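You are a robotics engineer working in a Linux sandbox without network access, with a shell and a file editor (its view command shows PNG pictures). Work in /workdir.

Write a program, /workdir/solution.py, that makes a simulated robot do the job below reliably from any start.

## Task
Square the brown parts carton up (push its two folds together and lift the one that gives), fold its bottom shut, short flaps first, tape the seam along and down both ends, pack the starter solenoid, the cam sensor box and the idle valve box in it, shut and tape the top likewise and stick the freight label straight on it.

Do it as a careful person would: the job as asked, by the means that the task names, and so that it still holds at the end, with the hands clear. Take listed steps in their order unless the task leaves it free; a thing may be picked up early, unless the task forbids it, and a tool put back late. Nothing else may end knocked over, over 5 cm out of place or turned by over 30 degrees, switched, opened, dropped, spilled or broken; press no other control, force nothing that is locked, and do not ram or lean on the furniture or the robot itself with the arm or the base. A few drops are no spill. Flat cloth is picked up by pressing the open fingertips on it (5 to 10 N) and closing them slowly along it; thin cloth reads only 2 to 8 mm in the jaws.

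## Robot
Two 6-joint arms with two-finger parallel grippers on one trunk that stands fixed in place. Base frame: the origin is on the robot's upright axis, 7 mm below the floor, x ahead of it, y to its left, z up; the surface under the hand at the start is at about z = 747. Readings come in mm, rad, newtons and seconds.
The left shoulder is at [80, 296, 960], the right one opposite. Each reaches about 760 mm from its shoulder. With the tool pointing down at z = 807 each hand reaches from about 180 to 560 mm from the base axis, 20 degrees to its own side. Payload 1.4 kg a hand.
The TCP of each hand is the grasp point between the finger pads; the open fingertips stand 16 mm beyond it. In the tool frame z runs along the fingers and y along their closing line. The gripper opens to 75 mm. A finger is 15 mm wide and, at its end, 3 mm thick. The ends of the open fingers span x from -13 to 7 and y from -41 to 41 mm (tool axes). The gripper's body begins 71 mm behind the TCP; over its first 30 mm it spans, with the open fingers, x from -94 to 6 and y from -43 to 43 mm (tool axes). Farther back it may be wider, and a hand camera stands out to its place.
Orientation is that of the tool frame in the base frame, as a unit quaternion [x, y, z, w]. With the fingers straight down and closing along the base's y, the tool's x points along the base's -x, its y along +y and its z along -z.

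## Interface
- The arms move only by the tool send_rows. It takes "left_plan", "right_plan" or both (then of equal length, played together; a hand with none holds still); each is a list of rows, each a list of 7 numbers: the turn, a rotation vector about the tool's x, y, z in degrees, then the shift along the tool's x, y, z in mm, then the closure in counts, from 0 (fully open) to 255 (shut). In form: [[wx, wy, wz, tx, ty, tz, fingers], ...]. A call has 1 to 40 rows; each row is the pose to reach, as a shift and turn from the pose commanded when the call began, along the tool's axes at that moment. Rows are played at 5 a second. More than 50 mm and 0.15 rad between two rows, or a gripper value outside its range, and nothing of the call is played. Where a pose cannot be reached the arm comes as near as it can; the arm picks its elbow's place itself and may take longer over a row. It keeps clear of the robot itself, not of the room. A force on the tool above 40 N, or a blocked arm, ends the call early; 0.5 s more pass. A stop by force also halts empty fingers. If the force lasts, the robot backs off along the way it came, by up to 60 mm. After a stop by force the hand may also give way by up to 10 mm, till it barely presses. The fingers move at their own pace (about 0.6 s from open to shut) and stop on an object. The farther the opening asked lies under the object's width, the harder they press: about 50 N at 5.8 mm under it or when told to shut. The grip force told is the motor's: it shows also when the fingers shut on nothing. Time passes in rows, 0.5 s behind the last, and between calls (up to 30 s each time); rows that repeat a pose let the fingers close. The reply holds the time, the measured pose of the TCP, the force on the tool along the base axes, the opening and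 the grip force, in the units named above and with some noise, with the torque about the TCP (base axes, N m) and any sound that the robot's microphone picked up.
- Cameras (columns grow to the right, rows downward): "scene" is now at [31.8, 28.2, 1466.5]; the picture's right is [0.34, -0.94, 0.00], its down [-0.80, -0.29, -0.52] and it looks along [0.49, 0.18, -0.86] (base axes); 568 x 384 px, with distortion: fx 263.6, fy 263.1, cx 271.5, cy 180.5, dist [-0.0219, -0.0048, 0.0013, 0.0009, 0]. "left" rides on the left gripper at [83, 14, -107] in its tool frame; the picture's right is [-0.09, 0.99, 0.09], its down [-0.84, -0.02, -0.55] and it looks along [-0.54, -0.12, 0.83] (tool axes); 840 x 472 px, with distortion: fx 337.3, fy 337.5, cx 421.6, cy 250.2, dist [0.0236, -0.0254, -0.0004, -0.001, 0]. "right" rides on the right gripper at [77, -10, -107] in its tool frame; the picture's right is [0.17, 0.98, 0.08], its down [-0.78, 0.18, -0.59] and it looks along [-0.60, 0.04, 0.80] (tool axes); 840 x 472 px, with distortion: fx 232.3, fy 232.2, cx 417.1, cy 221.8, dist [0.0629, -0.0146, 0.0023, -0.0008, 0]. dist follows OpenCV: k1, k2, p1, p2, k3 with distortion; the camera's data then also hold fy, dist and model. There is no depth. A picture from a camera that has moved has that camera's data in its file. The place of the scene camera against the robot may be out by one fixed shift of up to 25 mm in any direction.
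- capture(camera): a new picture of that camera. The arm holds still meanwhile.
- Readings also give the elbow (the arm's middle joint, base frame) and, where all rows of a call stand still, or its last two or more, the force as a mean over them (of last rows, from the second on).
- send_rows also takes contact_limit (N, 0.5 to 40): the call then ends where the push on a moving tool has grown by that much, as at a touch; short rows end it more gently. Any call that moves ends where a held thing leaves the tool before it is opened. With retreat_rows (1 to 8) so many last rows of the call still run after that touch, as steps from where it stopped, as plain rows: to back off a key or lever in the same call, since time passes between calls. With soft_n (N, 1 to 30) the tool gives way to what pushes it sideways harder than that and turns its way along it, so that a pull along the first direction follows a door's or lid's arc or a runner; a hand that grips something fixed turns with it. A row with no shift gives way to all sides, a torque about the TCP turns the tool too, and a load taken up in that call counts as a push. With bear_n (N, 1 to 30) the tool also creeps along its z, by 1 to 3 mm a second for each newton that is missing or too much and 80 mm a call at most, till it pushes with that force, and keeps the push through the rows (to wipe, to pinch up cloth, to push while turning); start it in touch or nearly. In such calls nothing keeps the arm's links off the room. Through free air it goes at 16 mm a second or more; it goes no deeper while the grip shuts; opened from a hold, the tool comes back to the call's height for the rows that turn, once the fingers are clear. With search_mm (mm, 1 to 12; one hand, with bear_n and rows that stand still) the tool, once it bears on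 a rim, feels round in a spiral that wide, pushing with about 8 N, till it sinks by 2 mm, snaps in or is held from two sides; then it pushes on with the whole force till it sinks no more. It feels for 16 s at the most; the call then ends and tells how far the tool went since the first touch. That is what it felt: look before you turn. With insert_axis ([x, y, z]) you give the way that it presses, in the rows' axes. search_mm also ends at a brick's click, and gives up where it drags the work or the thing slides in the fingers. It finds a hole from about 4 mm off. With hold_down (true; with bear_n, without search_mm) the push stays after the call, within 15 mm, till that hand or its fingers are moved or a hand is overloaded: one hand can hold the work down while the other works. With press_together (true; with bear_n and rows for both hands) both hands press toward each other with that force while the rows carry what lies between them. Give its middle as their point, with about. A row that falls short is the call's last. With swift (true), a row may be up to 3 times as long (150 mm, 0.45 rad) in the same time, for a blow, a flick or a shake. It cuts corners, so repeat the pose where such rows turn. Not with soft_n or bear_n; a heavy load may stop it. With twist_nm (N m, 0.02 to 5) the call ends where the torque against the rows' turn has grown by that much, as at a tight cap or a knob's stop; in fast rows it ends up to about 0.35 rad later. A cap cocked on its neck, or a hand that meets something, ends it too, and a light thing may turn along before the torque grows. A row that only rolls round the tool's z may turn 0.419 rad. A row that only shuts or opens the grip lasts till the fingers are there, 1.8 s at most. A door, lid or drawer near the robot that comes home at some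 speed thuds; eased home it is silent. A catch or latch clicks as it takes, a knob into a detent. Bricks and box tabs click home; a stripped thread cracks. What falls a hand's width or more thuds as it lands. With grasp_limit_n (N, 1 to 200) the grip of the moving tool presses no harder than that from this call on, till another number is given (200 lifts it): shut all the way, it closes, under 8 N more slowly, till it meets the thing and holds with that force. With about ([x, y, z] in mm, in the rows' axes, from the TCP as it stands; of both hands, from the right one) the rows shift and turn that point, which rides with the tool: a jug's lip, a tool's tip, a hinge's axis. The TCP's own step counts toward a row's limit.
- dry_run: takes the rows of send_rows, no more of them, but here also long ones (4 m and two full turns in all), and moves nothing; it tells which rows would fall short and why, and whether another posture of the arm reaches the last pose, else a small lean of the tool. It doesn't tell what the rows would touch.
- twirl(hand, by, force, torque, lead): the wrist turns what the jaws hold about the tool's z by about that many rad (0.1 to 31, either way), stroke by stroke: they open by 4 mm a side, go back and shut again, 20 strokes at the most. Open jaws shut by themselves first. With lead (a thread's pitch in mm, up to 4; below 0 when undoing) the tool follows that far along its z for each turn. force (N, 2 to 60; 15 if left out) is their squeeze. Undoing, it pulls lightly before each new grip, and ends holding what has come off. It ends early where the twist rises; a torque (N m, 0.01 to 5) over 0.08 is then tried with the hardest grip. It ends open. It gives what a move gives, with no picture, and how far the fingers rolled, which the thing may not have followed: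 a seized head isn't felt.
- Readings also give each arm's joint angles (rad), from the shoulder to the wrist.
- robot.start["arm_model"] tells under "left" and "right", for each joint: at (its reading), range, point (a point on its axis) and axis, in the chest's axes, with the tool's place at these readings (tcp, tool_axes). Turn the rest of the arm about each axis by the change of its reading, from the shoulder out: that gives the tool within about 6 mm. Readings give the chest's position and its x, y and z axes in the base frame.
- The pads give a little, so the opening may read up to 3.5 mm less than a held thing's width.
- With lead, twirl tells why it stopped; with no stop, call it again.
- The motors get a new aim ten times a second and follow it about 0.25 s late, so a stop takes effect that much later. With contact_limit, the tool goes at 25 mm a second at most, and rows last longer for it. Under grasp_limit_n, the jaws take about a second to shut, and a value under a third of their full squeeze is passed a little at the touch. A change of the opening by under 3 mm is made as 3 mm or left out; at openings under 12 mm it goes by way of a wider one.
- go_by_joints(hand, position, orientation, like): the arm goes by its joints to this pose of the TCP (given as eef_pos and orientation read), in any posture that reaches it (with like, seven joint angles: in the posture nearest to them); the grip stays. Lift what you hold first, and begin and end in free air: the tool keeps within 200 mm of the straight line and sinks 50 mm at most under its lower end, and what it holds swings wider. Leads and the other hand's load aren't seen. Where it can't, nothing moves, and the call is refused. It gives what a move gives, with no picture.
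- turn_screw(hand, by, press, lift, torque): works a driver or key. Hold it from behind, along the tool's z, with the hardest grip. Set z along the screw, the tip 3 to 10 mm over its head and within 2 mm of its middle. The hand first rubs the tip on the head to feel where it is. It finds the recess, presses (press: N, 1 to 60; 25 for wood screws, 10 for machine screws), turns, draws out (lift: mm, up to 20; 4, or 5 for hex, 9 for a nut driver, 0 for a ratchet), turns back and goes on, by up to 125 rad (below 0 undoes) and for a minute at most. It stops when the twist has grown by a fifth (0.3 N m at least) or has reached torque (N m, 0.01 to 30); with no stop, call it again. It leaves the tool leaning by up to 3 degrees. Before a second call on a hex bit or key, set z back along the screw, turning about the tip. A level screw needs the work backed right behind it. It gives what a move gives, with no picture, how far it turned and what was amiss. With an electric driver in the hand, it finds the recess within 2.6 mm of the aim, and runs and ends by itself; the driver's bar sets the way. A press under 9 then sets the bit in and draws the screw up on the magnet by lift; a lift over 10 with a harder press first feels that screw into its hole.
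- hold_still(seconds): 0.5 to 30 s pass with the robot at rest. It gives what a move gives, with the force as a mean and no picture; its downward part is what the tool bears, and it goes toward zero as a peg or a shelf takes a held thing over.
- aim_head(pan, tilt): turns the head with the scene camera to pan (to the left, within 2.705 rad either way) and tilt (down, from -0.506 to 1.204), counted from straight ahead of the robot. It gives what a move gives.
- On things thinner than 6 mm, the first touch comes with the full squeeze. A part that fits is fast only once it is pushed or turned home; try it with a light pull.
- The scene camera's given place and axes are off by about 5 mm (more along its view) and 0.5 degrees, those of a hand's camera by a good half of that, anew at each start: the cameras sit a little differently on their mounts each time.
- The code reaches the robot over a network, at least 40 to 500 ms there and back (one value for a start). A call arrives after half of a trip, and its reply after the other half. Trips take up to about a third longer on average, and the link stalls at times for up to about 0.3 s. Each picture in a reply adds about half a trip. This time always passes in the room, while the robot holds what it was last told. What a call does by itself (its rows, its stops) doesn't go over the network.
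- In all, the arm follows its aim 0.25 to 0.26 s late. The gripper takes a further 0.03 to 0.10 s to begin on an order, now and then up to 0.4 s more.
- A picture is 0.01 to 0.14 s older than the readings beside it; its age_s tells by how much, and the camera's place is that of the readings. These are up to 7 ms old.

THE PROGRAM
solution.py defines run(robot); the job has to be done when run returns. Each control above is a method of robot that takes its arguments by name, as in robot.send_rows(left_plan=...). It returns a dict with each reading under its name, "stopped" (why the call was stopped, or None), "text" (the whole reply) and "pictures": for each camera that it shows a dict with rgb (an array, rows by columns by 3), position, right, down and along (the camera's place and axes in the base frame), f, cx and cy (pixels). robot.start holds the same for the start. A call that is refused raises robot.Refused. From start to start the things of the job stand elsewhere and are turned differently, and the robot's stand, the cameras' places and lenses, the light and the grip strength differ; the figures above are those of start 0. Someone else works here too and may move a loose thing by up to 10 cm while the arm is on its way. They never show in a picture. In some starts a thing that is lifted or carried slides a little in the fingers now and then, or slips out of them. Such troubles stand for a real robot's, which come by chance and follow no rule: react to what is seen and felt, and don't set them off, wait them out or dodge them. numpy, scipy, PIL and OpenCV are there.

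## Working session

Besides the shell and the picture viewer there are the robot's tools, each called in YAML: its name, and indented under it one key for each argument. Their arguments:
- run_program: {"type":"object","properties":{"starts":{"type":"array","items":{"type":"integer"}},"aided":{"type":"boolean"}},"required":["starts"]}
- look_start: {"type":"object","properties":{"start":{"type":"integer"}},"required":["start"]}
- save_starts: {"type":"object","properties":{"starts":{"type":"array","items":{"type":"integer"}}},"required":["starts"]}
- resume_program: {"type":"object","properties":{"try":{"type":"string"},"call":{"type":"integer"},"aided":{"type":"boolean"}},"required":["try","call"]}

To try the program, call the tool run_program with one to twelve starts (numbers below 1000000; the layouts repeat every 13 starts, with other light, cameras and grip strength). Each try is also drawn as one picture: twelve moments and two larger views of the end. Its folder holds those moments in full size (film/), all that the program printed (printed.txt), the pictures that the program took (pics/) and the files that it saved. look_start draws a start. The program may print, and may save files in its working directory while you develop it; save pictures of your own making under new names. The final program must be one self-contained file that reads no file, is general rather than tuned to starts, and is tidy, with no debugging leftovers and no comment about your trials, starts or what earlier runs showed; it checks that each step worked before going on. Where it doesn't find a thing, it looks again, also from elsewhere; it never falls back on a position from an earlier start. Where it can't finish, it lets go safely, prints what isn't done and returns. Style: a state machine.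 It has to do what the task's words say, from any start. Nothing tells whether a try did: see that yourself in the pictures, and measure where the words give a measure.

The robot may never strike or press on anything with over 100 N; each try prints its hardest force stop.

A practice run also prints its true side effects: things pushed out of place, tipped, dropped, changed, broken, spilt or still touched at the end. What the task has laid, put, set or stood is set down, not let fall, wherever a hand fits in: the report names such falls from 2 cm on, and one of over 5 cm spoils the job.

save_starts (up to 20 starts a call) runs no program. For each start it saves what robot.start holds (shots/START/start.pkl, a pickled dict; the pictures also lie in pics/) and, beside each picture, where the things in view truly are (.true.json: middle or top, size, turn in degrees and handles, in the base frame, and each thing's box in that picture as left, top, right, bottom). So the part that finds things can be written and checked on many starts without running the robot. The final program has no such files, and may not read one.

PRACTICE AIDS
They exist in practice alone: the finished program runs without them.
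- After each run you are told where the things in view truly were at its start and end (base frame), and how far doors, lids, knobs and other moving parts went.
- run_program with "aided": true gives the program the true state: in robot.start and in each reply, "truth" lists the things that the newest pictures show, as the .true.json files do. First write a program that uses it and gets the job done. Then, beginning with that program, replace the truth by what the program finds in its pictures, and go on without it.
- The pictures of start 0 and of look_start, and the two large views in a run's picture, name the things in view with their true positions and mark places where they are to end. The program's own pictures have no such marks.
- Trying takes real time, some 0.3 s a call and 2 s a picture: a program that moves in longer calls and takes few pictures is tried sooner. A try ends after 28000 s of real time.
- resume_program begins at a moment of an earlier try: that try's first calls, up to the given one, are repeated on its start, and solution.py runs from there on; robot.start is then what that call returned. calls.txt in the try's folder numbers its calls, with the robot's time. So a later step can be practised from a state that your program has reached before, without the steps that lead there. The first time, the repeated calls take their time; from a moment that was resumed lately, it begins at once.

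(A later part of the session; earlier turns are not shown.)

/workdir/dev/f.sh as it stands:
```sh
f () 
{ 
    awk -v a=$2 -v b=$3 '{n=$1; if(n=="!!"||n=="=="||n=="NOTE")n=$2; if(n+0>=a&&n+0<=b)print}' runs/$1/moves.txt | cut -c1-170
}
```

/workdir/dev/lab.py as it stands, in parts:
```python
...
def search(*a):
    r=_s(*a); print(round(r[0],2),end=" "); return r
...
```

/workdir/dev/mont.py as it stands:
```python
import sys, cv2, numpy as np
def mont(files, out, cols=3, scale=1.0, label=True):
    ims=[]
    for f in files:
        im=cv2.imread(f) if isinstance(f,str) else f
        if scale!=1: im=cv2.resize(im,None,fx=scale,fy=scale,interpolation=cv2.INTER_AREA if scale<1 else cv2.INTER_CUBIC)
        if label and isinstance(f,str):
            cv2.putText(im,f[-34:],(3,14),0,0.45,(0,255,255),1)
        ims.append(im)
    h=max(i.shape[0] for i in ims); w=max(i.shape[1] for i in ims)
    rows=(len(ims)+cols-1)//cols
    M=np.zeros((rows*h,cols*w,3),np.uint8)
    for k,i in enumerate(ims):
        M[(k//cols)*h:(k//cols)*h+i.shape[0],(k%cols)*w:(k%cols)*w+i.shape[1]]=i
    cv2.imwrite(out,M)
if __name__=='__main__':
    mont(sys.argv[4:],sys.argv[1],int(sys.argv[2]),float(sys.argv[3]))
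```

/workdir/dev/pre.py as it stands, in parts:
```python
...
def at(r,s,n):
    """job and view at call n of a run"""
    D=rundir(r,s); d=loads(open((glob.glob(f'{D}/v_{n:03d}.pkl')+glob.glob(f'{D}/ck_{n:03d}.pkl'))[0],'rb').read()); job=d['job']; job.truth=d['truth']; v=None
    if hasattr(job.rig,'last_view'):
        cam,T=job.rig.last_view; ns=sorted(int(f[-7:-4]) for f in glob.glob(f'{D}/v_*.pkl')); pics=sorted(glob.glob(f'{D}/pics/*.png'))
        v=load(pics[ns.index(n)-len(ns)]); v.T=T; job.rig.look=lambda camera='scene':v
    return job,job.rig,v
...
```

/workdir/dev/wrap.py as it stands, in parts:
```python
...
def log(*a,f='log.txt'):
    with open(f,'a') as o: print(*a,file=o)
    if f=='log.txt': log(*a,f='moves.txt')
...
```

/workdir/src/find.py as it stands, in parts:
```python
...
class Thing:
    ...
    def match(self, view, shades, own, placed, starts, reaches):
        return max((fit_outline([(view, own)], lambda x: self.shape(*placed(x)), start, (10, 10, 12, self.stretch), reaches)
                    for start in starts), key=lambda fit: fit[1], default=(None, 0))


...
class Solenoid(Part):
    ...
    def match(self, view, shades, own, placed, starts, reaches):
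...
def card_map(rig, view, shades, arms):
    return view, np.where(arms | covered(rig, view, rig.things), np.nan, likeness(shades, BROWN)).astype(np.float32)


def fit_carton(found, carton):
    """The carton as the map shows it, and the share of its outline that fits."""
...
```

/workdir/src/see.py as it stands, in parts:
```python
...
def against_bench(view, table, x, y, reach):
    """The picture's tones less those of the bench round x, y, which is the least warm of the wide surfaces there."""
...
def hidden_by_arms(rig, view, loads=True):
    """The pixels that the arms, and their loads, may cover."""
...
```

```bash
cd /workdir && . dev/f.sh; f 124_start142 325 384 | cut -c1-150; cat src/top.py; sed -n 135,290p src/fold.py
```

```text
  325 pinch<tow r[371 -213 919] d[0 0 2] r[0 0 0] F[-1 0 0] o40.0
  326 pinch<tow r[371 -213 919] d[1 0 1] r[0 0 0] F[-1 0 0] o2.7
  327 tow<settle r[419 -146 920] d[13 0 2] r[1 -3 0] F[-1 -1 -2] o2.7
  328 tow<settle r[418 -147 920] d[0 0 0] r[0 0 0] F[1 0 0] o2.7
  329 unpinch<tow r[419 -147 920] d[0 0 0] r[0 0 0] F[0 0 1] o39.8
  330 unpinch<tow r[416 -148 963] d[0 -1 -2] r[0 0 0] F[-1 0 0] o39.8
  331 travel<park r[166 -598 1001] d[1 -1 -2] r[0 0 0] F[-1 2 -1] o39.8
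332  seen 0 [493 -123 -69] d [8 2 6] 90 [0 0 0 0] [82] |  |[575 -94 798] y-74 t90
332 bend -1 0
  333 travel<reach_for_carton r[499 -245 959] d[2 0 0] r[0 -1 0] F[1 0 2] o39.8
  335 pinch<bend r[513 -240 918] d[1 -1 1] r[0 0 0] F[-1 -1 0] o39.8
  336 pinch<bend r[514 -240 916] d[2 -1 0] r[0 0 -1] F[-2 0 0] o2.7
  337 bend<bend_short r[492 -188 889] d[1 1 0] r[1 0 0] F[-1 -1 1] o2.6
  338 bend<bend_short r[500 -208 908] d[1 1 1] r[0 -1 0] F[2 2 1] o2.6
  339 unpinch<bend r[499 -209 907] d[-1 1 0] r[0 0 0] F[0 0 0] o19.6
  340 unpinch<bend r[478 -196 941] d[0 1 -3] r[0 0 0] F[0 0 0] o19.6
  341 travel<park r[166 -597 1005] d[1 1 2] r[0 0 0] F[0 1 0] o19.6
342  seen 0 [486 -118 -69] d [-7 5 -1] 90 [22 0 0 0] [80 83] |  |[566 -87 798] y-70 t90
342 push_down -1 0
  343 travel<reach_for_carton r[522 -243 957] d[-2 -2 1] r[0 0 0] F[2 -2 0] o0.0
  345 push_down<fold_top_short r[500 -189 836] d[-4 -1 -3] r[0 1 0] F[1 0 2] o0.0
  346 push_down<fold_top_short r[508 -202 958] d[-2 2 -5] r[0 1 0] F[-1 0 0] o0.0
  347 travel<park r[164 -600 1002] d[-1 -2 -1] r[0 0 0] F[0 -1 1] o0.0
348  seen 0 [487 -119 -69] d [1 -1 0] 90 [62 0 0 0] [82 85] |  |[566 -87 798] y-70 t90
348 bend -1 2
  349 travel<reach_for_carton r[402 -29 958] d[0 -1 3] r[0 0 0] F[1 2 1] o40.0
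  351 pinch<bend r[423 -20 918] d[0 0 2] r[0 -1 0] F[0 0 1] o40.0
  352 pinch<bend r[424 -21 918] d[1 -1 2] r[0 -1 1] F[0 -2 1] o2.6
  353 bend<bend_short r[444 -73 890] d[0 -2 2] r[0 0 0] F[-1 -2 3] o2.6
  354 bend<bend_short r[437 -51 910] d[1 -1 3] r[0 0 0] F[-3 -3 1] o2.6
  355 unpinch<bend r[437 -52 910] d[1 -1 3] r[1 0 0] F[-1 0 0] o19.6
  356 unpinch<bend r[423 -75 941] d[2 1 -1] r[0 0 0] F[0 1 0] o19.6
  357 travel<park r[165 -597 1003] d[0 0 0] r[0 0 0] F[0 0 0] o19.6
358  seen 1 [486 -120 -69] d [0 -1 0] 90 [62 0 0 0] [89 85] |  |[566 -89 798] y-71 t90
!! 358 the carton looks as it did before @ bend_short<fold_top_short<step<run
== 358 fold_top_short 1 1009 s cpu 195
  359 withdraw<step l[334 430 1004] d[0 2 0] r[0 0 0] F[0 0 1] o63.8 r[165 -597 1002] d[0 0 -1] r[0 0 0] F[-1 0 0] o19.6
360  seen 0 [487 -120 -69] d [0 0 0] 90 [62 0 0 0] [85 86] |  |[566 -89 798] y-71 t90
360 bend -1 2
  361 travel<reach_for_carton r[403 -29 957] d[0 0 1] r[0 0 0] F[0 1 0] o39.6
  363 pinch<bend r[422 -21 918] d[-1 0 2] r[0 0 0] F[-1 1 0] o39.6
  364 pinch<bend r[422 -21 917] d[-1 0 0] r[0 0 0] F[0 0 0] o0.0
!! 364 the fingers missed a flap @ pinch<bend<bend_short<fold_top_short
== 364 fold_top_short 2 1022 s cpu 197
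  365 withdraw<step l[334 430 1004] d[0 2 0] r[0 0 0] F[0 1 0] o63.8 r[422 -21 917] d[-1 0 0] r[0 0 0] F[0 0 0] o0.0
  366 withdraw<step r[423 -21 917] d[-1 0 0] r[0 0 0] F[0 0 0] o20.1
  367 back_off<withdraw r[401 -30 1004] d[0 -1 -2] r[0 0 0] F[0 0 0] o20.1
  368 travel<park r[166 -595 1000] d[1 2 -2] r[0 0 0] F[1 0 1] o20.1
369  seen 0 [487 -120 -70] d [0 0 0] 90 [62 0 0 0] [88 77] |  |[566 -89 798] y-71 t90
369 bend -1 2
  370 travel<reach_for_carton r[401 -27 956] d[-2 1 0] r[0 0 0] F[-1 -1 0] o40.0
  372 pinch<bend r[424 -20 918] d[-1 0 2] r[0 0 0] F[0 -1 1] o40.0
  373 pinch<bend r[423 -20 917] d[-1 0 0] r[0 0 0] F[-1 -2 0] o0.0
!! 373 the fingers missed a flap @ pinch<bend<bend_short<fold_top_short
== 373 fold_top_short 3 1043 s cpu 198
  374 withdraw<step l[334 430 1004] d[0 2 0] r[0 0 0] F[1 0 0] o63.8 r[423 -20 917] d[-1 0 0] r[0 0 0] F[0 0 0] o0.0
  375 withdraw<step r[424 -20 917] d[0 0 0] r[0 0 0] F[0 0 0] o20.1
  376 back_off<withdraw r[403 -28 1001] d[0 0 -4] r[0 0 0] F[0 0 0] o20.1
  377 travel<park r[166 -598 1002] d[1 0 -1] r[0 0 0] F[0 0 0] o20.1
378  seen 0 [486 -120 -69] d [-1 -1 1] 90 [62 0 0 0] [84 83] |  |[566 -89 798] y-71 t90
378 bend -1 2
  379 travel<reach_for_carton r[400 -28 958] d[-1 2 3] r[0 0 0] F[2 2 0] o40.0
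  381 pinch<bend r[421 -21 919] d[-1 1 3] r[0 0 0] F[-1 0 1] o40.0
  382 pinch<bend r[421 -21 918] d[0 1 2] r[0 0 0] F[0 0 0] o0.0
!! 382 the fingers missed a flap @ pinch<bend<bend_short<fold_top_short
== 382 fold_top_short 4 1064 s cpu 200
  383 withdraw<step l[334 430 1004] d[0 2 0] r[0 0 0] F[0 0 1] o63.8 r[421 -21 918] d[0 1 2] r[0 0 0] F[1 1 0] o0.0
  384 withdraw<step r[421 -22 917] d[-1 0 1] r[0 0 0] F[0 0 0] o20.1
def sliding(K, goal, weight):
    """The force and the moment that it takes to slide a carton of that weight from K toward the goal."""
    twist = np.r_[(goal - K)[:2, 3], 75 * math.radians(wrap(heading(goal[:3, 0]) - heading(K[:3, 0])))]
    twist *= 0.25 * weight / max(np.linalg.norm(twist), 8)
    return vec(*twist[:2], 0), 0.075 * twist[2] * UP


def tow(rig, carton, goal):
    """Slides the carton by a long flap, an unfolded one if it can, as far toward the goal as one grip allows."""
    end, weight = (BOTTOM, 3.0) if carton.K[2, 2] > 0 else (TOP, 10.0)
    G, room = flap_pinches(carton, end, LONG_SIDES)
    liking = (1 - np.abs(G[:, 0, 3]) / 250) * np.where(np.abs(G[:, 2, 1]) < sind(15), 1, 0.1)
    best = (0,)
    for share in (1, 0.7, 0.45, 0.25):
        Ks = np.array([blend(carton.K, goal, s) for s in np.linspace(0, share, 5)])
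        ways = np.concatenate([(Ks[0] @ G @ BACK)[:, None], Ks[None] @ G[:, None], (Ks[-1] @ G @ BACK)[:, None]], 1)
        for hand in HANDS:
            spare = np.minimum(np.minimum(leeway(rig, hand, ways, ("carton", "arm"), 40), 3 * room), 25)
            spare *= share * liking
            best = max(best, (spare.max(), hand, G[np.argmax(spare)], Ks), key=lambda b: b[0])
    if not best[0]:
        raise Failed("no long flap of the carton is within reach")
    _, hand, G, Ks = best
    pinch(rig, hand, carton.K @ G)
    force, moment = sliding(carton.K, Ks[-1], weight)
    keys = [pushing(K @ G, force, K[:3, 3]) for K in Ks]
    rig.move(speed=80, rest=2, **{hand: [(T, load + np.r_[0, 0, 0, moment]) for T, load in keys]})
    rig.move(speed=80, **{hand: rig.tool(hand)})
    carton.become(rig, carton.at(Ks[-1]))
    unpinch(rig, hand, 40)


def latch_plan(rig, carton, side, holder):
    """How one hand lays its fingers' ridge on both short top flaps while the other folds a long flap over them."""
    H, folder = hinge(carton.K, side, TOP), OTHER[holder]
    holds = np.concatenate([H @ pose([-across, 0, -12]) @ ridge_tools([way + yaw for way in (90, -90) for yaw in range(-24, 25, 12)])
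                            for across in (92, 104, 116)])
    holds = np.stack([pose(lift * UP) @ holds for lift in (90, 45, 0)], 1)
    flaps = carton_boxes(carton.K, (None,) * 4, [None if s in SHORT_SIDES else 35 * (s == side) for s in range(4)])
    held = np.minimum(leeway(rig, holder, holds, ("carton", "arm"), 0), 3 * box_gap(swept(rig, holder, holds, 0), flaps).min(1) + 6)
    ways, own = crease_ways(Carton(carton.K, 90, carton.bottom, (100, 0, 100, 0)), TOP, side, (0, 18, 35, 50, 64))
    folded = np.minimum(leeway(rig, folder, ways, ("carton", "arm"), 14), 3 * own)
    a, b = np.argsort(-held)[:15], np.argsort(-folded)[:40]
    holding, folding = swept(rig, holder, holds[a], 0).reshape(len(a), 1, -1, 4), swept(rig, folder, ways[b, 3], 3)
    room = np.minimum(np.minimum(held[a, None], folded[b]), ball_gap(holding, folding[None]) - 15)
    i, j = np.unravel_index(room.argmax(), room.shape)
    return room.max(), side, holder, holds[a[i]], ways[b[j]]


def best_latch(rig, carton):
    return max((latch_plan(rig, carton, side, holder) for side in LONG_SIDES if carton.top[side] < 15 for holder in HANDS),
               key=lambda plan: plan[0])


def latching_rooms(rig, carton):
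    yield footing(rig, carton.boxes())
    yield on_bench(rig, *carton.K[:2, 3]) - 60
    for side in SHORT_SIDES:
        if carton.top[side] < 15:
            yield bend_plan(rig, carton, TOP, side)[0]
    yield best_latch(rig, carton)[0]


def latch(rig, carton):
    """Catches both short top flaps under a long one."""
    room, side, holder, holds, way = best_latch(rig, carton)
    if room <= 0:
        raise Failed("the hands have no room to hold the top flaps")
    folder = OTHER[holder]
    pinch(rig, folder, way[0])
    travel(rig, holder, holds[0], SHUT, rest=0)
    rig.move(speed=70, rest=2, **{holder: [holds[1], pushing(holds[2], -4 * UP, apply(holds[2], RIDGE))]})
    keys = [pushing(T, -press * UP, carton.K[:3, 3]) for T, press in zip(way[1:], (0, 1, 2, 3, 3))]
    rig.move(speed=80, rest=2, **{folder: keys[:3]})
    carton.top[::2] = 86
    rig.move(speed=90, **{holder: list(holds[::-1])})
    park(rig, holder)
    rig.move(speed=80, rest=2, **{folder: keys[3:]})
    rig.move(speed=120, **{folder: [way[4], way[3]]})
    carton.become(rig, carton.folded(TOP, side, rest_angle(64)))
    unpinch(rig, folder, 20)
                  for side in sides for s in np.linspace(-1, 1, 7) for lean in range(-60, 61, 10) for face in (1, -1)])
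    room = box_gap(moved(np.stack([G, G @ BACK], 1), hand_balls(40)), carton.boxes(np.eye(4))).min(1)
    return G[room > 3], room[room > 3]


def pinch_room(rig, hand, K, G):
    return leeway(rig, hand, np.stack([K @ G @ BACK, K @ G, pose(45 * UP) @ K @ G], 1), ("carton", "arm"), 40)


def pinch(rig, hand, T):
    reach_for_carton(rig, hand, T @ BACK, closure(40))
    rig.move(speed=80, **{hand: T})
    if np.linalg.norm((rig.tool(hand) - T)[:3, 3]) > 13:
        rig.arms[hand].shun(T)
        raise Failed(f"something is in the {hand} hand's way")
    rig.grip(**{hand: SHUT})
    if not 1.2 < rig.opening(hand) < 9:
        raise Failed("the fingers missed a flap")


def unpinch(rig, hand, width):
    if rig.arms[hand].load.any():
        rig.move(**{hand: rig.aim(hand)})
    rig.grip(**{hand: closure(width)})
    rig.move(**{hand: rig.aim(hand) @ BACK})


def standing_places(rig):
    """Poses of the carton standing bottom up, clear of the things."""
    def at(x, y, yaw):
        return pose([x, y, rig.table + HEIGHT / 2 + FLAP], rot(UP, yaw))

    def rooms(place):
        return footing(rig, carton_boxes(at(*place))) - 15, on_bench(rig, *place[:2]) - 110

    return [at(*roomiest(places_round(vec(440, -110, yaw), (0, 15, 30), (0, -20, -40), 0), rooms, 15)[0])
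            for yaw in (90, 105, 120, 135)]


def carry_plan(rig, carton, goals):
    """The room, the hand, the handiest of the goals and the pinch on an unfolded bottom flap that gets the carton there.
    A lying carton sags when it is lifted by its right end, so that is the last choice."""
    G, room = flap_pinches(carton, BOTTOM, np.flatnonzero(carton.bottom < 15))
    worth, plans = np.where((G[:, 0, 3] > LENGTH / 2 - 15) & (carton.K[2, 2] < 0.5), 0.05, 1), []
    for hand in HANDS:
        first = np.minimum(pinch_room(rig, hand, carton.K, G), 3 * room)
        for goal in goals:
            both = np.minimum(first, pinch_room(rig, hand, goal, G))
            both = np.minimum(both, worth * both)
            plans.append((both.max(), hand, goal, G[np.argmax(both)]))
    return max(plans, key=lambda plan: plan[0])


def carry(rig, carton, *goals):
    """Lifts the carton by a flap and sets it down at one of the goals."""
    room, hand, goal, G = carry_plan(rig, carton, goals)
    if room <= 0:
        raise Failed("no flap of the carton is within reach")
    arm, up = rig.arms[hand], pose((25 if carton.K[2, 2] > 0.5 else 45) * UP)
    pinch(rig, hand, carton.K @ G)
    arm.take(outline_balls(carton.boxes(inv(G)), 5.0), seat=carton.K @ G)
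    rig.move(**{hand: up @ carton.K @ G})
    travel(rig, hand, up @ goal @ G, skip=("carton",))
    rig.move(speed=60, rest=2, **{hand: goal @ G})
    arm.take()
    carton.become(rig, carton.at(goal))
    unpinch(rig, hand, 40)


def without_flap(carton, end, side):
    angles = [None if s == side else a for s, a in enumerate(carton.flaps(end))]
    return carton_boxes(carton.K, *((angles, carton.top) if end == BOTTOM else (carton.bottom, angles)))


def rest_angle(fold):
    """The angle to which a flap springs back."""
    return 0.6 * fold - 6


def crease_ways(carton, end, side, angles):
    """Tool poses that pinch a flap, twist the carton square and fold the flap through those angles; their room."""
    half = (WIDTH / 2 - 44, LENGTH / 2 - 19)[side % 2]
    places = np.array([pose([0, s, FLAP - 12], rot(X, lean) @ frame(-UP, face * X)) for face in (1, -1)
                       for s in np.linspace(-half, half, 7) for lean in range(-90, 91, 10)])
    start = carton.flaps(end)[side]
    stages = [(carton.square, start)] + [(89, angle) for angle in angles]
    ways = np.array([hinge(carton.K, side, end, w) @ turn(Y, -a) for w, a in stages])[None] @ places[:, None]
    own = box_gap(moved(ways[:, 1:], hand_balls(14)), without_flap(carton, end, side)).min(1)
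    return ways, np.minimum(own, box_gap(moved(ways[:, 0], hand_balls(40)), carton.boxes()))


def bend_plan(rig, carton, end, side):
    """The room, the hand, the angle and the way for breaking a flap's crease."""
    best = (-np.inf,)
    for fold in ((54, 46), (78, 70, 62))[side % 2]:
        ways, own = crease_ways(carton, end, side, np.maximum(np.linspace(0, fold, 4), carton.flaps(end)[side]))
        for hand in HANDS:
            spare = np.minimum(leeway(rig, hand, ways, ("carton", "arm"), 14), 3 * own)
            spare = np.minimum(spare, 100 * rig.margin(hand, ways[:, [0, 3]] @ BACK).min(1) + 8)
            best = max(best, (spare.max(), hand, fold, ways[np.argmax(spare)]), key=lambda b: b[0])
        if best[0] > 12:
            break
    return best


def flap_grips(rig, carton, end, sides, hand):
    """The poses at which a hand can pinch these flaps, and their room."""
    G, room = flap_pinches(carton, end, sides)
    room = np.minimum(pinch_room(rig, hand, carton.K, G), np.minimum(3 * room, 25))
    return carton.K @ G[room > 0], room[room > 0]


def outward(carton, T):
    return T[:3, 1] * np.sign(T[:3, 1] @ (T - carton.K)[:3, 3])


def steady(rig, carton, end, sides, hand, other_balls, spread=0.0):
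    """Holds the carton down by one of these unfolded flaps and draws that outward by `spread`, clear of the other
    arm's balls. False if there is no room."""
    G, room = flap_grips(rig, carton, end, sides, hand)
    room = np.minimum(room, [ball_gap(balls, other_balls.reshape(-1, 4)) - 20 for balls in swept(rig, hand, G, 40)])
    if room.max(initial=0) < 3:
        return False
    T = G[np.argmax(room - 0.03 * np.linalg.norm((G - carton.K)[:, :2, 3], axis=1))]
    pinch(rig, hand, T)
    rig.move(speed=80, rest=0, **{hand: pushing(pose(spread * outward(carton, T)) @ T, -6 * UP)})
    return True


def bend(rig, carton, end, side):
    """Pinches a flap, twists the carton square by it, and breaks its crease."""
    room, hand, fold, way = bend_plan(rig, carton, end, side)
    if room <= 0:
        raise Failed("a flap is out of reach")
    pinch(rig, hand, way[0])
    press = (2.8, 5.0)[side % 2]
    rig.move(speed=90, rest=2, **{hand: [pushing(T, -share * press * UP, carton.K[:3, 3])
                                         for T, share in zip(way[1:], (0.35, 0.75, 0.95, 1))]})
    jammed = apart(rig.tool(hand), way[-1]) > 45 or rig.opening(hand) > 15
    rig.move(speed=120, **{hand: list(way[:1:-1]) if jammed else [way[3], blend(way[2], way[3], 0.6)]})
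    carton.square = max(carton.square, 88.0)
    carton.become(rig, carton.folded(end, side, (9, 18)[side % 2] if jammed else rest_angle(fold)))
    unpinch(rig, hand, 20)
    if jammed:
        raise Failed("something keeps a flap from folding")


def flare_plan(rig, carton, end):
    """The room, and each hand's pinch, for holding both long flaps."""
    best = (-50, None)
    for sides in (LONG_SIDES, LONG_SIDES[::-1]):
        (A, a), (B, b) = (flap_grips(rig, carton, end, [side], hand) for side, hand in zip(sides, HANDS))
        gap = ball_gap(swept(rig, "left", A, 40)[:, None], swept(rig, "right", B, 40)[None])
        room = np.minimum(np.minimum(a[:, None], b), gap - 30)
        if room.max(initial=-50) > best[0]:
            i, j = np.unravel_index(room.argmax(), room.shape)
```

```bash
cd /workdir && grep -n "seen" -B12 dev/wrap.py | sed -n 1,30p; python3 - <<'E'
import glob,re,collections
import numpy as np
d=collections.defaultdict(list)
for f in glob.glob('/workdir/runs/1[0-2]*_start*/log.txt'):
    last=None
    for l in open(f):
        m=re.match(r'\d+ (bend|push_down|latch|tuck|carry|roll_over)\b ?(-?\d)? ?(\d)?',l)
        if m: last=' '.join(x for x in m.groups() if x) if m[1]!='tuck' else 'tuck'
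        if l.startswith('!!'): last=None
        m=re.search(r'seen (\d).*\] \[(\d+) (\d+)\] \|',l)
        if 'seen' in l:
            if m and last: d[last].append((int(m[2])-int(m[3]),int(m[1]),f.split('/')[3],l.split()[0]))
            last=None
for k,v in sorted(d.items()):
    a=np.array([x[0] for x in v]); print(k,len(v),np.percentile(a,[0,5,50,95,100]),[x for x in v if x[1]])
E
```

```text
54-@around(Rig,'look')
55-def _(f,rig,camera='scene'):
56-    v=f(rig,camera); rig.last_view=(camera,v.T); checkpoint(JOB,'v'); return v
57-SHARES=[]
58-@around(None,'fit_outline')
59-def _(f,*a,**k):
60-    r=f(*a,**k); SHARES.append(r[1]); return r
61-@around(Job,'look')
62-def _(f,job,*others):
63-    c=job.carton; K=c.K; del SHARES[:]; r='X'
64-    try: r=f(job,*others); return r
65-    finally:
66:        log(SPY.n,' seen',r,P3(c.K),'d',I([*(c.K-K)[:2,3],wrap(heading(c.K[:3,0])-heading(K[:3,0]))]),round(c.square),I(c.bottom if c.K[2,2]>-.5 else c.top),I(100*np.array(SHARES[-1-len(others):])),'|',angles(SPY)); checkpoint(job)
--
73-def _(f,t,*a):
74-    r=f(t,*a); log(SPY.n,' locate',t.name,r and P3(t.P),round(t.scale,2),round(float(t.plainness),2),tinfo(t)); return r
75-@around(Gun,'locate')
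76-def _(f,t,*a):
77-    r=f(t,*a)
78-    if t.rest[1]: log(SPY.n,' fallen',r,t.rest,P3(t.P),tinfo(t))
79-    return r
80-@around(Thing,'confirm')
81-def _(f,t,*a):
82-    P=t.P; del SHARES[:]
83-    try: return f(t,*a)
84-    finally: log(SPY.n,' confirm',t.name,P3(P),P3(t.P),round(t.scale,2),round(max(SHARES,default=0),2),tinfo(t))
85:@around(None,'grasp_seen')
bend -1 0 55 [-4. -3.  0. 12. 16.] []
bend -1 1 39 [-5.  -2.1  0.  17.2 20. ] []
bend -1 2 55 [-4. -2.  0.  6.  7.] [(4, 1, '124_start142', '358')]
bend -1 3 15 [-4.  -1.9  0.  12.6 21. ] []
bend 1 0 59 [-44.  -5.   0.   4.  12.] []
bend 1 1 57 [-4.  -3.   0.  10.4 15. ] []
bend 1 2 60 [-6.   -3.05  0.    7.05 16.  ] []
bend 1 3 56 [-4.   -4.    0.   11.25 13.  ] []
carry 67 [-34.  -21.7  -2.   57.1  90. ] [(-9, 1, '117_start114', '100')]
latch 54 [-3.   -2.    1.   16.35 21.  ] []
push_down -1 0 55 [-3. -3.  0.  3.  3.] []
push_down -1 2 54 [-6.   -2.    0.    2.35  4.  ] []
roll_over 56 [-44.   -37.5   -1.    37.25  60.  ] [(-8, 1, '108_start113', '263')]
tuck 84 [-7. -3.  0.  3.  6.] [(-7, 1, '105_start88', '146')]
```

```bash
cd /workdir && cat > dev/margins.py <<'E'
exec(open('/workdir/dev/pre.py').read())
import re,collections
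d=collections.defaultdict(list)
for r in map(int,sys.argv[1:]):
  for D in sorted(glob.glob(f'runs/{r:03d}_start*')):
    s=int(D.split('start')[1]); last=None
    for l in open(D+'/log.txt'):
        m=re.match(r'\d+ (bend|push_down|latch|tuck)\b ?(-?\d)? ?(\d)?',l)
        if m: last=' '.join(x for x in m.groups() if x)
        if l.startswith('!!'): last=None
        if ' seen ' in l:
            if last:
                n=int(l.split()[0]); job,rig,v=at(r,s,n)
                found=card_map(rig,v,against_bench(v,rig.table,500,-100,300),hidden_by_arms(rig,v))
                a,b=[fit_carton(found,fit_carton(found,c)[0])[1] for c in (job.carton,job.before)]
                d[last].append((round(100*(a-b)),s,n))
            last=None
for k,v in sorted(d.items()):
    print(k,len(v),np.percentile([x[0] for x in v],[25,50,100]),sorted(v)[:3])
E
(python3 dev/margins.py 120 > /tmp/m1 2>&1 &) ; python3 dev/margins.py 124; sleep 5; cat /tmp/m1
```

```text
bend -1 0 12 [ 7.8  8.  20. ] [(4, 142, 342), (5, 145, 333), (7, 137, 352)]
bend -1 1 8 [ 7.5 11.  25. ] [(4, 145, 396), (6, 139, 409), (8, 144, 404)]
bend -1 2 12 [-1.  1.  8.] [(-11, 142, 358), (-2, 136, 327), (-1, 140, 383)]
bend -1 3 3 [19. 25. 26.] [(13, 137, 415), (25, 141, 441), (26, 143, 406)]
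bend 1 0 12 [-1.2  0.   7. ] [(-3, 137, 98), (-3, 141, 99), (-2, 142, 109)]
bend 1 1 12 [ 6.8  8.5 15. ] [(4, 141, 169), (5, 144, 168), (6, 138, 201)]
bend 1 2 12 [ 3.8  4.5 12. ] [(-3, 145, 128), (-1, 141, 129), (3, 134, 128)]
bend 1 3 12 [ 5.  9. 13.] [(4, 137, 184), (4, 141, 185), (5, 140, 201)]
latch 11 [10.5 15.  20. ] [(5, 137, 389), (7, 144, 378), (10, 140, 404)]
push_down -1 0 12 [-0.2  1.   3. ] [(-2, 140, 373), (-1, 143, 339), (-1, 144, 347)]
push_down -1 2 11 [0. 0. 0.] [(0, 134, 345), (0, 135, 356), (0, 136, 333)]
tuck 0 0 3 [-1.5 -1.   0. ] [(-2, 134, 118), (-1, 136, 117), (0, 135, 117)]
tuck 2 0 10 [0. 0. 2.] [(-1, 135, 146), (0, 138, 180), (0, 141, 148)]
bend -1 0 12 [ 8.   8.5 17. ] [(6, 125, 332), (6, 132, 380), (8, 122, 328)]
bend -1 1 9 [12. 13. 22.] [(3, 132, 443), (6, 124, 402), (12, 123, 382)]
bend -1 2 12 [ 0.  2. 10.] [(-1, 122, 344), (0, 125, 348), (0, 126, 354)]
bend -1 3 3 [15. 21. 26.] [(9, 130, 423), (21, 126, 401), (26, 128, 454)]
bend 1 0 12 [0.  1.5 9. ] [(-2, 124, 98), (-1, 130, 98), (0, 125, 98)]
bend 1 1 12 [ 6.8  8.  19. ] [(3, 125, 167), (4, 128, 183), (6, 124, 168)]
bend 1 2 12 [ 2.8  5.  13. ] [(1, 131, 128), (2, 126, 149), (2, 132, 134)]
bend 1 3 12 [ 7.5  9.5 15. ] [(2, 128, 199), (3, 127, 184), (6, 129, 194)]
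latch 12 [10.8 11.5 20. ] [(1, 129, 374), (6, 127, 375), (10, 128, 418)]
push_down -1 0 12 [0. 0. 3.] [(-4, 128, 387), (-2, 130, 366), (0, 123, 325)]
push_down -1 2 12 [0. 0. 0.] [(0, 122, 350), (0, 123, 341), (0, 124, 351)]
tuck 0 0 6 [0. 0. 3.] [(-1, 122, 117), (0, 123, 117), (0, 126, 139)]
tuck 2 0 12 [-1.  0.  1.] [(-2, 124, 147), (-2, 129, 157), (-1, 127, 147)]
```

```bash
cd /workdir && sed -n 291,390p src/fold.py; sed -n 1,132p src/fold.py
```

```text
            best = (room.max(), {"left": A[i], "right": B[j]})
    return best


def flare(rig, carton, end):
    """Pulls the long flaps apart, in case one leans in the short ones' way."""
    pinches = flare_plan(rig, carton, end)[1]
    for hand, T in pinches.items():
        pinch(rig, hand, pose(-10 * outward(carton, T)) @ T)
    with suppress(Slipped):
        rig.move(speed=50, rest=3, **{hand: pose(36 * outward(carton, T) - 6 * UP) @ T for hand, T in pinches.items()})
    with suppress(Slipped):
        rig.move(speed=50, **pinches)
    for hand in HANDS:
        unpinch(rig, hand, 40)


def tuck(rig, carton, side, spread_first, reach=48.0):
    """Pushes a bent short bottom flap down with one open finger; the jaws then over-fold it, so that it stays.
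    The other hand steadies the carton, and leaves the long flap that a skew puts in the way free, or spreads it."""
    H, start = hinge(carton.K, side, BOTTOM, carton.square), carton.bottom[side]
    angles = np.r_[start - 22, np.linspace(start, 135, 7)]
    tips = np.array([apply(turn(Y, -a), [3, 0, reach]) for a in angles])
    tips = np.vstack([tips[-3] + 70 * UP, tips[0] + 45 * UP, tips])
    R = np.array([rot(X, lean) @ frame(-UP, face * X) for lean in range(-30, 31, 6) for face in (1, -1)])
    tools = np.concatenate([tip_at(s * Y + 39 * X, R, TIP) for s in range(-50, 51, 10)])
    ways = H @ pose(tips)[None] @ tools[:, None]
    own = box_gap(moved(ways, hand_balls(75)), without_flap(carton, BOTTOM, side)).min(1)
    hand, way = handiest(rig, ways, 75, 3 * own, "a short flap is out of reach", [[8 * SIDE[h] * H[1, 0]] for h in HANDS])
    away, way = way[0], way[1:]
    holds = [([s for s in (2 - side, 3 - side) if carton.bottom[s] < 15], 0), ([side + 1], 9)]
    steadied = any(steady(rig, carton, BOTTOM, sides, OTHER[hand], swept(rig, hand, way[::2], 75), spread)
                   for sides, spread in (holds[::-1] if spread_first else holds))
    reach_for_carton(rig, hand, way[0], OPEN)
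    rig.move(speed=70, rest=2, **{hand: [pushing(T, -np.interp(a - start, (0, 30), (0, 5)) * UP, apply(H, tip))
                                         for T, a, tip in zip(way[1:], angles, tips[2:])]})
    folded = np.linalg.norm((rig.tool(hand) - way[-1])[:3, 3]) < 20
    if folded:
        for width in (55, 38, 24):
            depth = math.sqrt(reach ** 2 - min(width - 7, 34) ** 2)
            T = pose(H[:3, :3] @ (vec(3 - width / 2, 0, -depth) - tips[-1] - 39 * X)) @ way[-1]
            with suppress(Slipped):
                rig.move(speed=60, rest=2, grips={hand: closure(width)}, **{hand: pushing(T, -3 * UP)})
        folded = (rig.tool(hand) - T)[2, 3] > -2.5
        rig.grip(rows=2, **{hand: closure(62)})
    rig.move(speed=70, grips={hand: OPEN}, **{hand: [way[-1], way[-3], away]})
    if folded:
        carton.become(rig, carton.folded(BOTTOM, side, rest_angle(157)))
    park(rig, hand)
    if steadied:
        unpinch(rig, OTHER[hand], 40)
    if not folded:
        raise Failed("a short flap has not gone in")


def ridge_tools(yaws, point=RIDGE, pitch=47):
    """Tool poses that lay the sloped edge of the shut fingers about level along these headings, a point of it at the origin."""
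    return np.array([tip_at(np.zeros(3), rot(UP, yaw) @ rot(X, lean) @ rot(Y, pitch) @ frame(-UP, Y), point)
                     for yaw in yaws for lean in range(-30, 31, 10)])


def press_shut(rig, carton, end, side):
    """Lays the fingers' edge on the edge of a bent long flap and presses it shut, which leaves it half shut."""
    H, start = hinge(carton.K, side, end), carton.flaps(end)[side]
    angles = np.linspace(start, 90, 5)
    edges = np.array([apply(turn(Y, -a), [2, 0, FLAP]) for a in angles])
    edges = np.vstack([edges[0] + 30 * UP, edges, edges[1] + 45 * UP])
    tools = np.concatenate([pose(along * Y) @ ridge_tools([yaw], vec(-5, 0, 16) - vec(16, 0, 17) / cosd(yaw), 34)
                            for along in range(-60, 61, 20) for yaw in range(-48, 49, 12)])
    hand, (above, *way, away) = handiest(rig, H @ pose(edges)[None] @ tools[:, None], 0.0, 22, "a long flap is out of reach",
                                         -0.05 * np.abs(tools[:, 1, 3]) - 12 * np.abs(tools[:, 1, 2]))
    reach_for_carton(rig, hand, above, SHUT)
    rig.move(speed=70, rest=2, **{hand: [pushing(T, -press * UP, apply(H, edge)) for T, edge, press in zip(way, edges[1:], (1, 4, 6.5, 8, 9))]})
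    shut = (rig.tool(hand) - way[-1])[2, 3] < 22
    rig.move(speed=90, **{hand: [way[-1], way[2], away]})
    if not shut:
        raise Failed("a long flap does not shut")
    carton.become(rig, carton.folded(end, side, rest_angle(89)))


def push_down(rig, carton, end, side, fold=114, reach=56, press=4):
    """Pushes a bent short flap down on to the parts with the shut fingertips."""
    H, start = hinge(carton.K, side, end), carton.flaps(end)[side]
    angles, direction = np.r_[start - 24, np.linspace(start, fold, 6)], unit(-UP - 0.3 * H[:3, 0])
    tips = pose([apply(H @ turn(Y, -a), [2, 0, reach]) for a in angles])
    ways = tips[None] @ tip_at(np.zeros(3), attitudes(direction, 40, 10, 20), TIP)[:, None]
    own = np.min([box_gap(moved(ways[:, k], behind_tips()), carton.folded(end, side, max(a, start)).boxes())
                  for k, a in enumerate(angles)], 0)
    ways = np.concatenate([pose(40 * UP) @ ways[:, :1], ways, pose(60 * UP) @ ways[:, 2:3]], 1)
    hand, (above, *way, away) = handiest(rig, ways, 0.0, np.minimum(3 * own + 6, 25), "a flap is out of reach",
                                         5 * ways[:, 0, :3, 2] @ direction)
    reach_for_carton(rig, hand, above, SHUT)
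    rig.move(speed=70, rest=2, **{hand: [pushing(T, -np.interp(a - start, (0, 30), (0, press)) * UP)
                                         for T, a in zip(way, angles)]})
    rig.move(speed=90, **{hand: [way[-1], way[-3], away]})
    carton.become(rig, carton.folded(end, side, rest_angle(fold)))
BOTTOM, TOP = 1, -1
SHORT_SIDES, LONG_SIDES = (0, 2), (1, 3)
# The angle between the walls, the push on the folds and how far the right fingers reach down past theirs.
PARTING = ((2, 4, 9), (6, 6, 10), (6, 22, 10), (10, 26, 10.5), (15, 26, 11), (22, 14, 12), (30, 9, 13.5), (45, 6, 16))
SQUARING = ((60, 5, 19), (75, 3, 27), (90, 3, 26), (100, 4, 24), (110, 4, 22))


def front_of(carton):
    """The x, y and yaw of the wall on which the carton lies."""
    return vec(*wall(carton.K, 3, carton.square)[:2, 3], heading(carton.K[:3, 0]))


def opened(rig, front, square):
    return Carton(lying(rig.table, *front, square), square)


def fold_push(rig, front, hand, angle, force=0.0, depth=20.0):
    """The axes of a hand's fingertips, and their push: the left stops one fold, the right lifts the one that gives."""
    F = pose([*front[:2], rig.table], rot(UP, front[2])) @ pose(-LENGTH / 2 * X)
    u, v = F[:3, 0], F[:3, 1]
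    stop, fold = apply(F, [-3, 0, 3]), apply(F, [LENGTH + WIDTH * cosd(angle) + 1, 0, WIDTH * sind(angle) + 3])
    across, depth = unit(fold - stop), min(depth, fold[2] - rig.table + 0.7)
    if hand == "left":
        return pose(stop, frame(rot(v, -np.clip(angle - 70, 33, 42)) @ -UP, -u)), 0.85 * force * (across @ u) * u - 4 * UP, stop
    R = frame(rot(v, -np.clip(0.35 * (angle - 30), 0, 25)) @ -UP, -u)
    return tip_at(fold, R, (0, 3 + 0.2 * depth, -depth)), -force * across, fold


def squaring_hold(rig, front, hand):
    """The tool's pose in its fingertips' axes, leaning along the fold as the arm needs it, and the room that leaves."""
    choices = [(aside, lean, roll) for aside in (0, -20, 20) for lean in range(-42, 43, 7) for roll in (0, 180)]
    tools = np.array([tip_at(aside * X, rot(Y, lean) @ rot(UP, roll), TIP) for aside, lean, roll in choices])
    frames = np.array([fold_push(rig, front, hand, angle)[0] for angle in (2, 2, 2, 60, 100, 140, 110)])
    frames[[0, 1, -1], :3, 3] += np.outer([70, 0, 25], UP) - np.outer([9, 9, 30], SIDE[hand] * rot(UP, front[2]) @ X)
    ways = frames[None] @ tools[:, None]
    above = (moved(ways[:, 2], behind_tips()) @ vec(0, 0, 1, -1)).min(1) - frames[2, 2, 3]
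    spare = np.minimum(leeway(rig, hand, ways, ("carton", "bench", "arm"), 0), np.minimum(4 * above, 22))
    best = np.argmax(spare - [0.15 * abs(aside) + 0.12 * abs(lean) for aside, lean, _ in choices])
    return tools[best], spare[best]


def squaring_rooms(rig, carton):
    """A function that yields the rooms for squaring up the flat carton somewhere else and standing it on end from there."""
    G, room = flap_pinches(Carton(np.eye(4), 86), BOTTOM, [2])
    goals, start, clear = standing_places(rig), carton.K, min(footing(rig, carton.boxes()), 8)
    ends = {h: np.minimum(3 * room, np.max([pinch_room(rig, h, K, G) for K in goals], 0)) for h in HANDS}

    def rooms(there):
        front = front_of(there)
        yield min(footing(rig, opened(rig, front, angle).boxes()) for angle in (2, 120, 140)) + 5
        yield footing(rig, carton.boxes(blend(start, there.K, 0.5))) - clear + 14
        yield min(on_bench(rig, *apply(there.K, reach * X)[:2]) - least for reach, least in ((-195, 20), (0, 55), (195, -30)))
        for hand in HANDS:
            yield squaring_hold(rig, front, hand)[1]
        pushed = lying(rig.table, *front, 86) @ pose(-30 * X)
        yield max(np.minimum(end[end > 8], pinch_room(rig, h, pushed, G[end > 8])).max(initial=-50) for h, end in ends.items())

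    return rooms


def square_up(rig, carton, vigour):
    """Pushes the carton's two folds together, and on past square so that it stays open."""
    front, start = front_of(carton), np.clip(carton.square - 15, 2, 45)
    u, holds = rot(UP, front[2]) @ X, {h: squaring_hold(rig, front, h)[0] for h in HANDS}

    def keys(hand, stages):
        return [pushing(T @ holds[hand], *push) for T, *push in (fold_push(rig, front, hand, *stage) for stage in stages)]

    first = {h: pose(-9 * SIDE[h] * u) @ keys(h, [(start, 0)])[0][0] for h in HANDS}
    front[:2] -= 9 * u[:2]
    travel(rig, "left", pose(70 * UP) @ first["left"], SHUT, rest=0)
    reach_for_carton(rig, "right", pose(70 * UP) @ first["right"], SHUT)
    rig.move(rest=0, **{h: pose(14 * UP) @ T for h, T in first.items()})
    rig.move(speed=35, left=[first["left"], pushing(first["left"], -3 * UP)], right=first["right"])
    parting = [(angle, vigour * force, depth) for angle, force, depth in PARTING if angle >= start]
    rig.move(speed=80, **{h: keys(h, parting) for h in HANDS})
    if np.linalg.norm(apply(rig.tool("left"), TIP) - apply(rig.tool("right"), TIP)) > LENGTH + WIDTH - 12:
        rig.move(speed=80, **{h: keys(h, [(22, 4, 12), (6, 0, 10)]) for h in HANDS})
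        raise Failed("the carton's folds have not given")
    rig.move(speed=80, **{h: keys(h, SQUARING) for h in HANDS})
    carton.become(rig, opened(rig, front, SQUARING[-1][0]))
    rig.move(rest=0, left=pose(25 * (UP - u)) @ rig.aim("left"))
    park(rig, "left")
    rig.move(speed=65, rest=15, right=keys("right", ((125, 4), (140, 4))))
    rig.move(speed=80, right=keys("right", [(angle, 0) for angle in range(140, 60, -15)]))
    carton.become(rig, opened(rig, front, 86))


def drag_plan(rig, carton, goal):
    """The room, and each hand's way, for sliding the carton by its upper face, the fingertips clear of a tape."""
    top = corners(carton.boxes())[:, 2].max() - 3
    ends = [pose([*K[:2, 3], top], rot(UP, heading(K[:3, 0]))) for K in (carton.K, goal)]
    level = np.array([pose(lift * UP) @ blend(*ends, s) for s, lift in ((0, 35), (0, 0), (0.5, 0), (1, 0), (1, 35))])
    width = 126 if abs(carton.K[2, 2]) > 0.5 else 60
    spots = patch(0, 0, 0, 320, 160, 80) if carton.square < 45 else patch(0, 0, 0, 190, width, 95)
    R = attitudes(-UP, 45, 15, 30)
    tools = tip_at(spots[:, None], R, TIP).reshape(-1, 4, 4)
    ways, firsts, spots = level[None] @ tools[:, None], len(R) * np.arange(len(spots)), np.repeat(spots, len(R), 0)
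    upright = np.minimum(4 * (moved(tools, behind_tips()) @ vec(0, 0, 1, -1)).min(1) + 6, -55 * tools[:, 2, 2] - 30)
    spare = {hand: np.minimum(leeway(rig, hand, ways, ("carton", "arm", "bench"), 0), upright) for hand in HANDS}
    a, b = ((np.argsort(-spare[hand].reshape(-1, len(R)), 1)[:, :5] + firsts[:, None]).ravel() for hand in HANDS)
    right = swept(rig, "right", ways[b, 1:4], 0)
    gap = np.array([ball_gap(left, right).min(1) for left in swept(rig, "left", ways[a, 1:4], 0)])
    span = np.linalg.norm(spots[a, None] - spots[b], axis=2) - 0.3 * np.linalg.norm(spots[a, None] + spots[b], axis=2)
    room = np.minimum(np.minimum(spare["left"][a, None], spare["right"][b]), np.minimum(gap - 20, span / 8 - 6))
    i, j = np.unravel_index(room.argmax(), room.shape)
    return room.max(), {"left": ways[a[i]], "right": ways[b[j]]}


def drag(rig, carton, goal, down=5.0):
    """Slides the carton over the bench, as far toward the goal as the hands reach."""
    for share in (1, 0.6, 0.3):
        K = blend(carton.K, goal, share)
        room, ways = drag_plan(rig, carton, K)
        if room > 3:
            break
    else:
        raise Failed("the carton's top is out of reach")
    keys = {}
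    for hand, (_, *way, _) in ways.items():
        run = apply(way[-1], TIP) - apply(way[0], TIP)
        force = 0.36 * down * run / max(np.linalg.norm(run), 8) - down * UP
        keys[hand] = [way[0], pushing(way[0], -down * UP)] + [pushing(T, force, apply(T, TIP)) for T in way]
    travel(rig, "left", ways["left"][0], SHUT, rest=0)
    reach_for_carton(rig, "right", ways["right"][0], SHUT)
    rig.move(speed=80, rest=2, **keys)
    rig.move(speed=80, **{hand: list(way[-2:]) for hand, way in ways.items()})
    carton.become(rig, carton.at(K))


def flap_pinches(carton, end, sides=range(4)):
    """Tool poses, in the carton's axes, that pinch a flap by its free edge, and the room that each leaves."""
```

```bash
cd /workdir && . dev/f.sh; f 124_start138 72 98 | cut -c1-160; f 124_start140 63 92 | cut -c1-160
```

```text
72  seen 0 [388 -246 -104] d [6 -3 0] 2 [0 0 0 0] [88] | W=2  |[395 -167 734] y-104 t0
72  place settle [382 -242 -104] 16
72 square_up
  73 travel<square_up l[432 -36 823] d[0 -1 4] r[0 0 0] F[-1 1 -1] o0.0
  74 travel<reach_for_carton r[336 -449 819] d[1 -1 0] r[0 0 0] F[1 -1 1] o0.0
  76 square_up<square l[432 -37 766] d[0 -1 3] r[0 0 0] F[-1 0 1] o0.0 r[334 -449 765] d[0 -1 1] r[0 0 0] F[-1 0 1] o0.0
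  77 square_up<square l[431 -35 750] d[-1 1 2] r[0 0 0] F[0 1 4] o0.0 r[336 -449 751] d[1 -1 1] r[0 0 0] F[1 0 0] o0.0
!! 78 a move ended early, stopped in row 20 (left hand): the force on the tool passed its limit at 40 N (the reading @ check_arrival<square_up<square<step
  78 square_up<square l[410 -56 751] d[0 0 0] r[0 0 0] F[-4 -1 0] o0.0 r[344 -433 786] d[0 0 0] r[0 0 0] F[0 0 -1] o0.0
== 78 square 1 162 s cpu 19
  79 withdraw<step l[430 -39 753] d[20 18 1] r[0 0 4] F[0 0 0] o0.0 r[346 -423 785] d[1 10 -1] r[3 -1 -1] F[-1 0 1] o0.0
  80 withdraw<step l[430 -44 756] d[19 13 5] r[-1 -1 2] F[1 0 0] o19.8
  81 back_off<withdraw l[429 2 837] d[14 18 -2] r[0 0 3] F[0 0 0] o20.1
  82 travel<park l[336 451 1008] d[-7 11 1] r[0 -1 3] F[1 0 -1] o20.1
  84 withdraw<step r[344 -421 785] d[0 12 -1] r[4 0 -1] F[0 0 -1] o20.1
  85 back_off<withdraw r[337 -413 874] d[-1 8 -5] r[4 0 -1] F[0 1 0] o20.1
  86 travel<park r[161 -603 991] d[-3 3 -15] r[4 0 -1] F[0 0 0] o20.1
88  seen 0 [346 -197 -117] d [-42 48 -13] 2 [0 0 0 0] [77] | W=2  |[369 -125 734] y-116 t0
89  seen 0 [346 -197 -117] d [0 0 0] 2 [0 0 0 0] [49 79 44 78 37 40] | W=2  |[369 -125 734] y-116 t0
89  place settle [366 -237 -109] 22
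89 drag [366 -237 -109]
  90 travel<drag l[345 -18 798] d[-1 0 2] r[0 0 0] F[-2 3 0] o0.0
  91 travel<reach_for_carton r[381 -305 797] d[-1 0 2] r[0 0 0] F[0 0 0] o0.0
  93 drag<settle l[342 -63 760] d[0 -3 -1] r[-1 0 0] F[-3 4 6] o0.0 r[421 -340 761] d[5 -1 1] r[0 -1 0] F[-1 1 6] o0.0
  94 drag<settle l[340 -59 791] d[-2 1 -4] r[0 0 0] F[1 0 0] o0.0 r[415 -341 793] d[-1 -1 -3] r[0 0 0] F[0 0 -1] o0.0
  95 travel<park l[343 441 1005] d[0 1 -1] r[0 0 0] F[1 0 -1] o0.0
  96 travel<park r[165 -606 1004] d[0 0 -1] r[0 0 0] F[1 -1 1] o0.0
97  seen 0 [371 -237 -108] d [5 0 1] 2 [0 0 0 0] [85] | W=2  |[383 -161 734] y-108 t0
97 square_up
  98 travel<square_up l[419 -27 819] d[2 -1 -1] r[0 0 0] F[-4 3 1] o0.0
  63 travel<park r[153 -595 1002] d[0 0 -2] r[0 0 0] F[0 -1 -2] o0.0
64  seen 0 [388 -112 -109] d [-1 1 -1] 2 [0 0 0 0] [89] |  |[427 -30 745] y-108 t0
64 square_up
  65 travel<square_up l[456 93 834] d[-1 0 2] r[0 0 0] F[-4 2 -1] o0.0
  66 travel<reach_for_carton r[330 -312 826] d[0 2 -2] r[0 0 0] F[2 0 1] o0.0
  68 square_up<square l[458 92 778] d[2 0 1] r[0 0 0] F[0 0 0] o0.0 r[331 -312 772] d[1 1 1] r[0 0 0] F[0 0 2] o0.0
!! 69 a move ended early, stopped in row 4 (right hand): the force on the tool passed its limit at 40 N (the reading @ check_arrival<square_up<square<step
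  69 square_up<square l[457 93 764] d[0 0 0] r[0 0 0] F[-1 1 0] o0.0 r[330 -311 760] d[0 0 0] r[0 0 0] F[-1 0 0] o0.0
== 69 square 1 135 s cpu 15
  70 withdraw<step l[457 93 764] d[0 0 0] r[0 0 0] F[0 0 0] o0.0 r[330 -312 760] d[0 0 0] r[0 0 0] F[0 0 0] o0.0
  71 withdraw<step l[458 92 766] d[1 -1 2] r[0 0 0] F[0 0 3] o19.8
  72 back_off<withdraw l[465 114 850] d[0 -1 -4] r[0 0 0] F[1 -1 0] o20.0
  73 travel<park l[324 420 1003] d[1 3 -1] r[0 0 0] F[1 0 1] o20.0
  75 withdraw<step r[330 -312 760] d[0 0 0] r[0 0 0] F[1 0 0] o20.0
  76 back_off<withdraw r[329 -312 838] d[-2 0 -2] r[0 0 0] F[0 0 -2] o20.0
  77 travel<park r[153 -594 1004] d[0 2 0] r[0 0 0] F[0 0 0] o20.0
79  seen 0 [390 -109 -109] d [2 3 0] 2 [0 0 0 0] [90] |  |[428 -27 745] y-108 t0
80  seen 0 [390 -109 -108] d [0 -1 0] 2 [0 0 0 0] [85 89 59 90 49 49] |  |[428 -27 745] y-108 t0
80 square_up
  81 travel<square_up l[456 96 833] d[-1 1 0] r[0 0 0] F[-4 1 0] o0.0
  82 travel<reach_for_carton r[332 -314 826] d[-1 -3 -2] r[0 0 0] F[1 -1 0] o0.0
  84 square_up<square l[458 96 777] d[1 0 1] r[0 0 0] F[0 0 1] o0.0 r[335 -314 772] d[1 -2 1] r[0 0 0] F[0 -1 0] o0.0
  85 square_up<square l[457 97 759] d[-1 2 -3] r[0 0 0] F[1 0 3] o0.0 r[334 -314 759] d[0 -2 2] r[0 0 0] F[-4 1 10] o0.0
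  86 square_up<square l[449 98 759] d[-8 2 -3] r[1 2 0] F[0 5 2] o0.0 r[360 -252 863] d[6 0 4] r[0 -2 0] F[-2 -6 1] o0.0
  87 square_up<square l[451 101 758] d[-6 4 -3] r[1 3 1] F[0 3 2] o0.0 r[406 -96 908] d[1 0 15] r[0 -2 1] F[-2 -2 8] o0.0
  88 square_up<square l[463 124 779] d[-3 3 -7] r[1 1 1] F[4 1 -2] o0.0
  89 travel<park l[323 418 1003] d[0 1 -1] r[0 0 0] F[0 0 0] o0.0
  90 square_up<square r[431 -24 854] d[4 7 7] r[2 -2 0] F[-1 -2 2] o0.0
  91 square_up<square r[368 -210 887] d[1 0 -1] r[0 0 0] F[0 1 1] o0.0
  92 travel<park r[152 -596 1006] d[-1 -1 1] r[0 0 0] F[0 1 -1] o0.0
```

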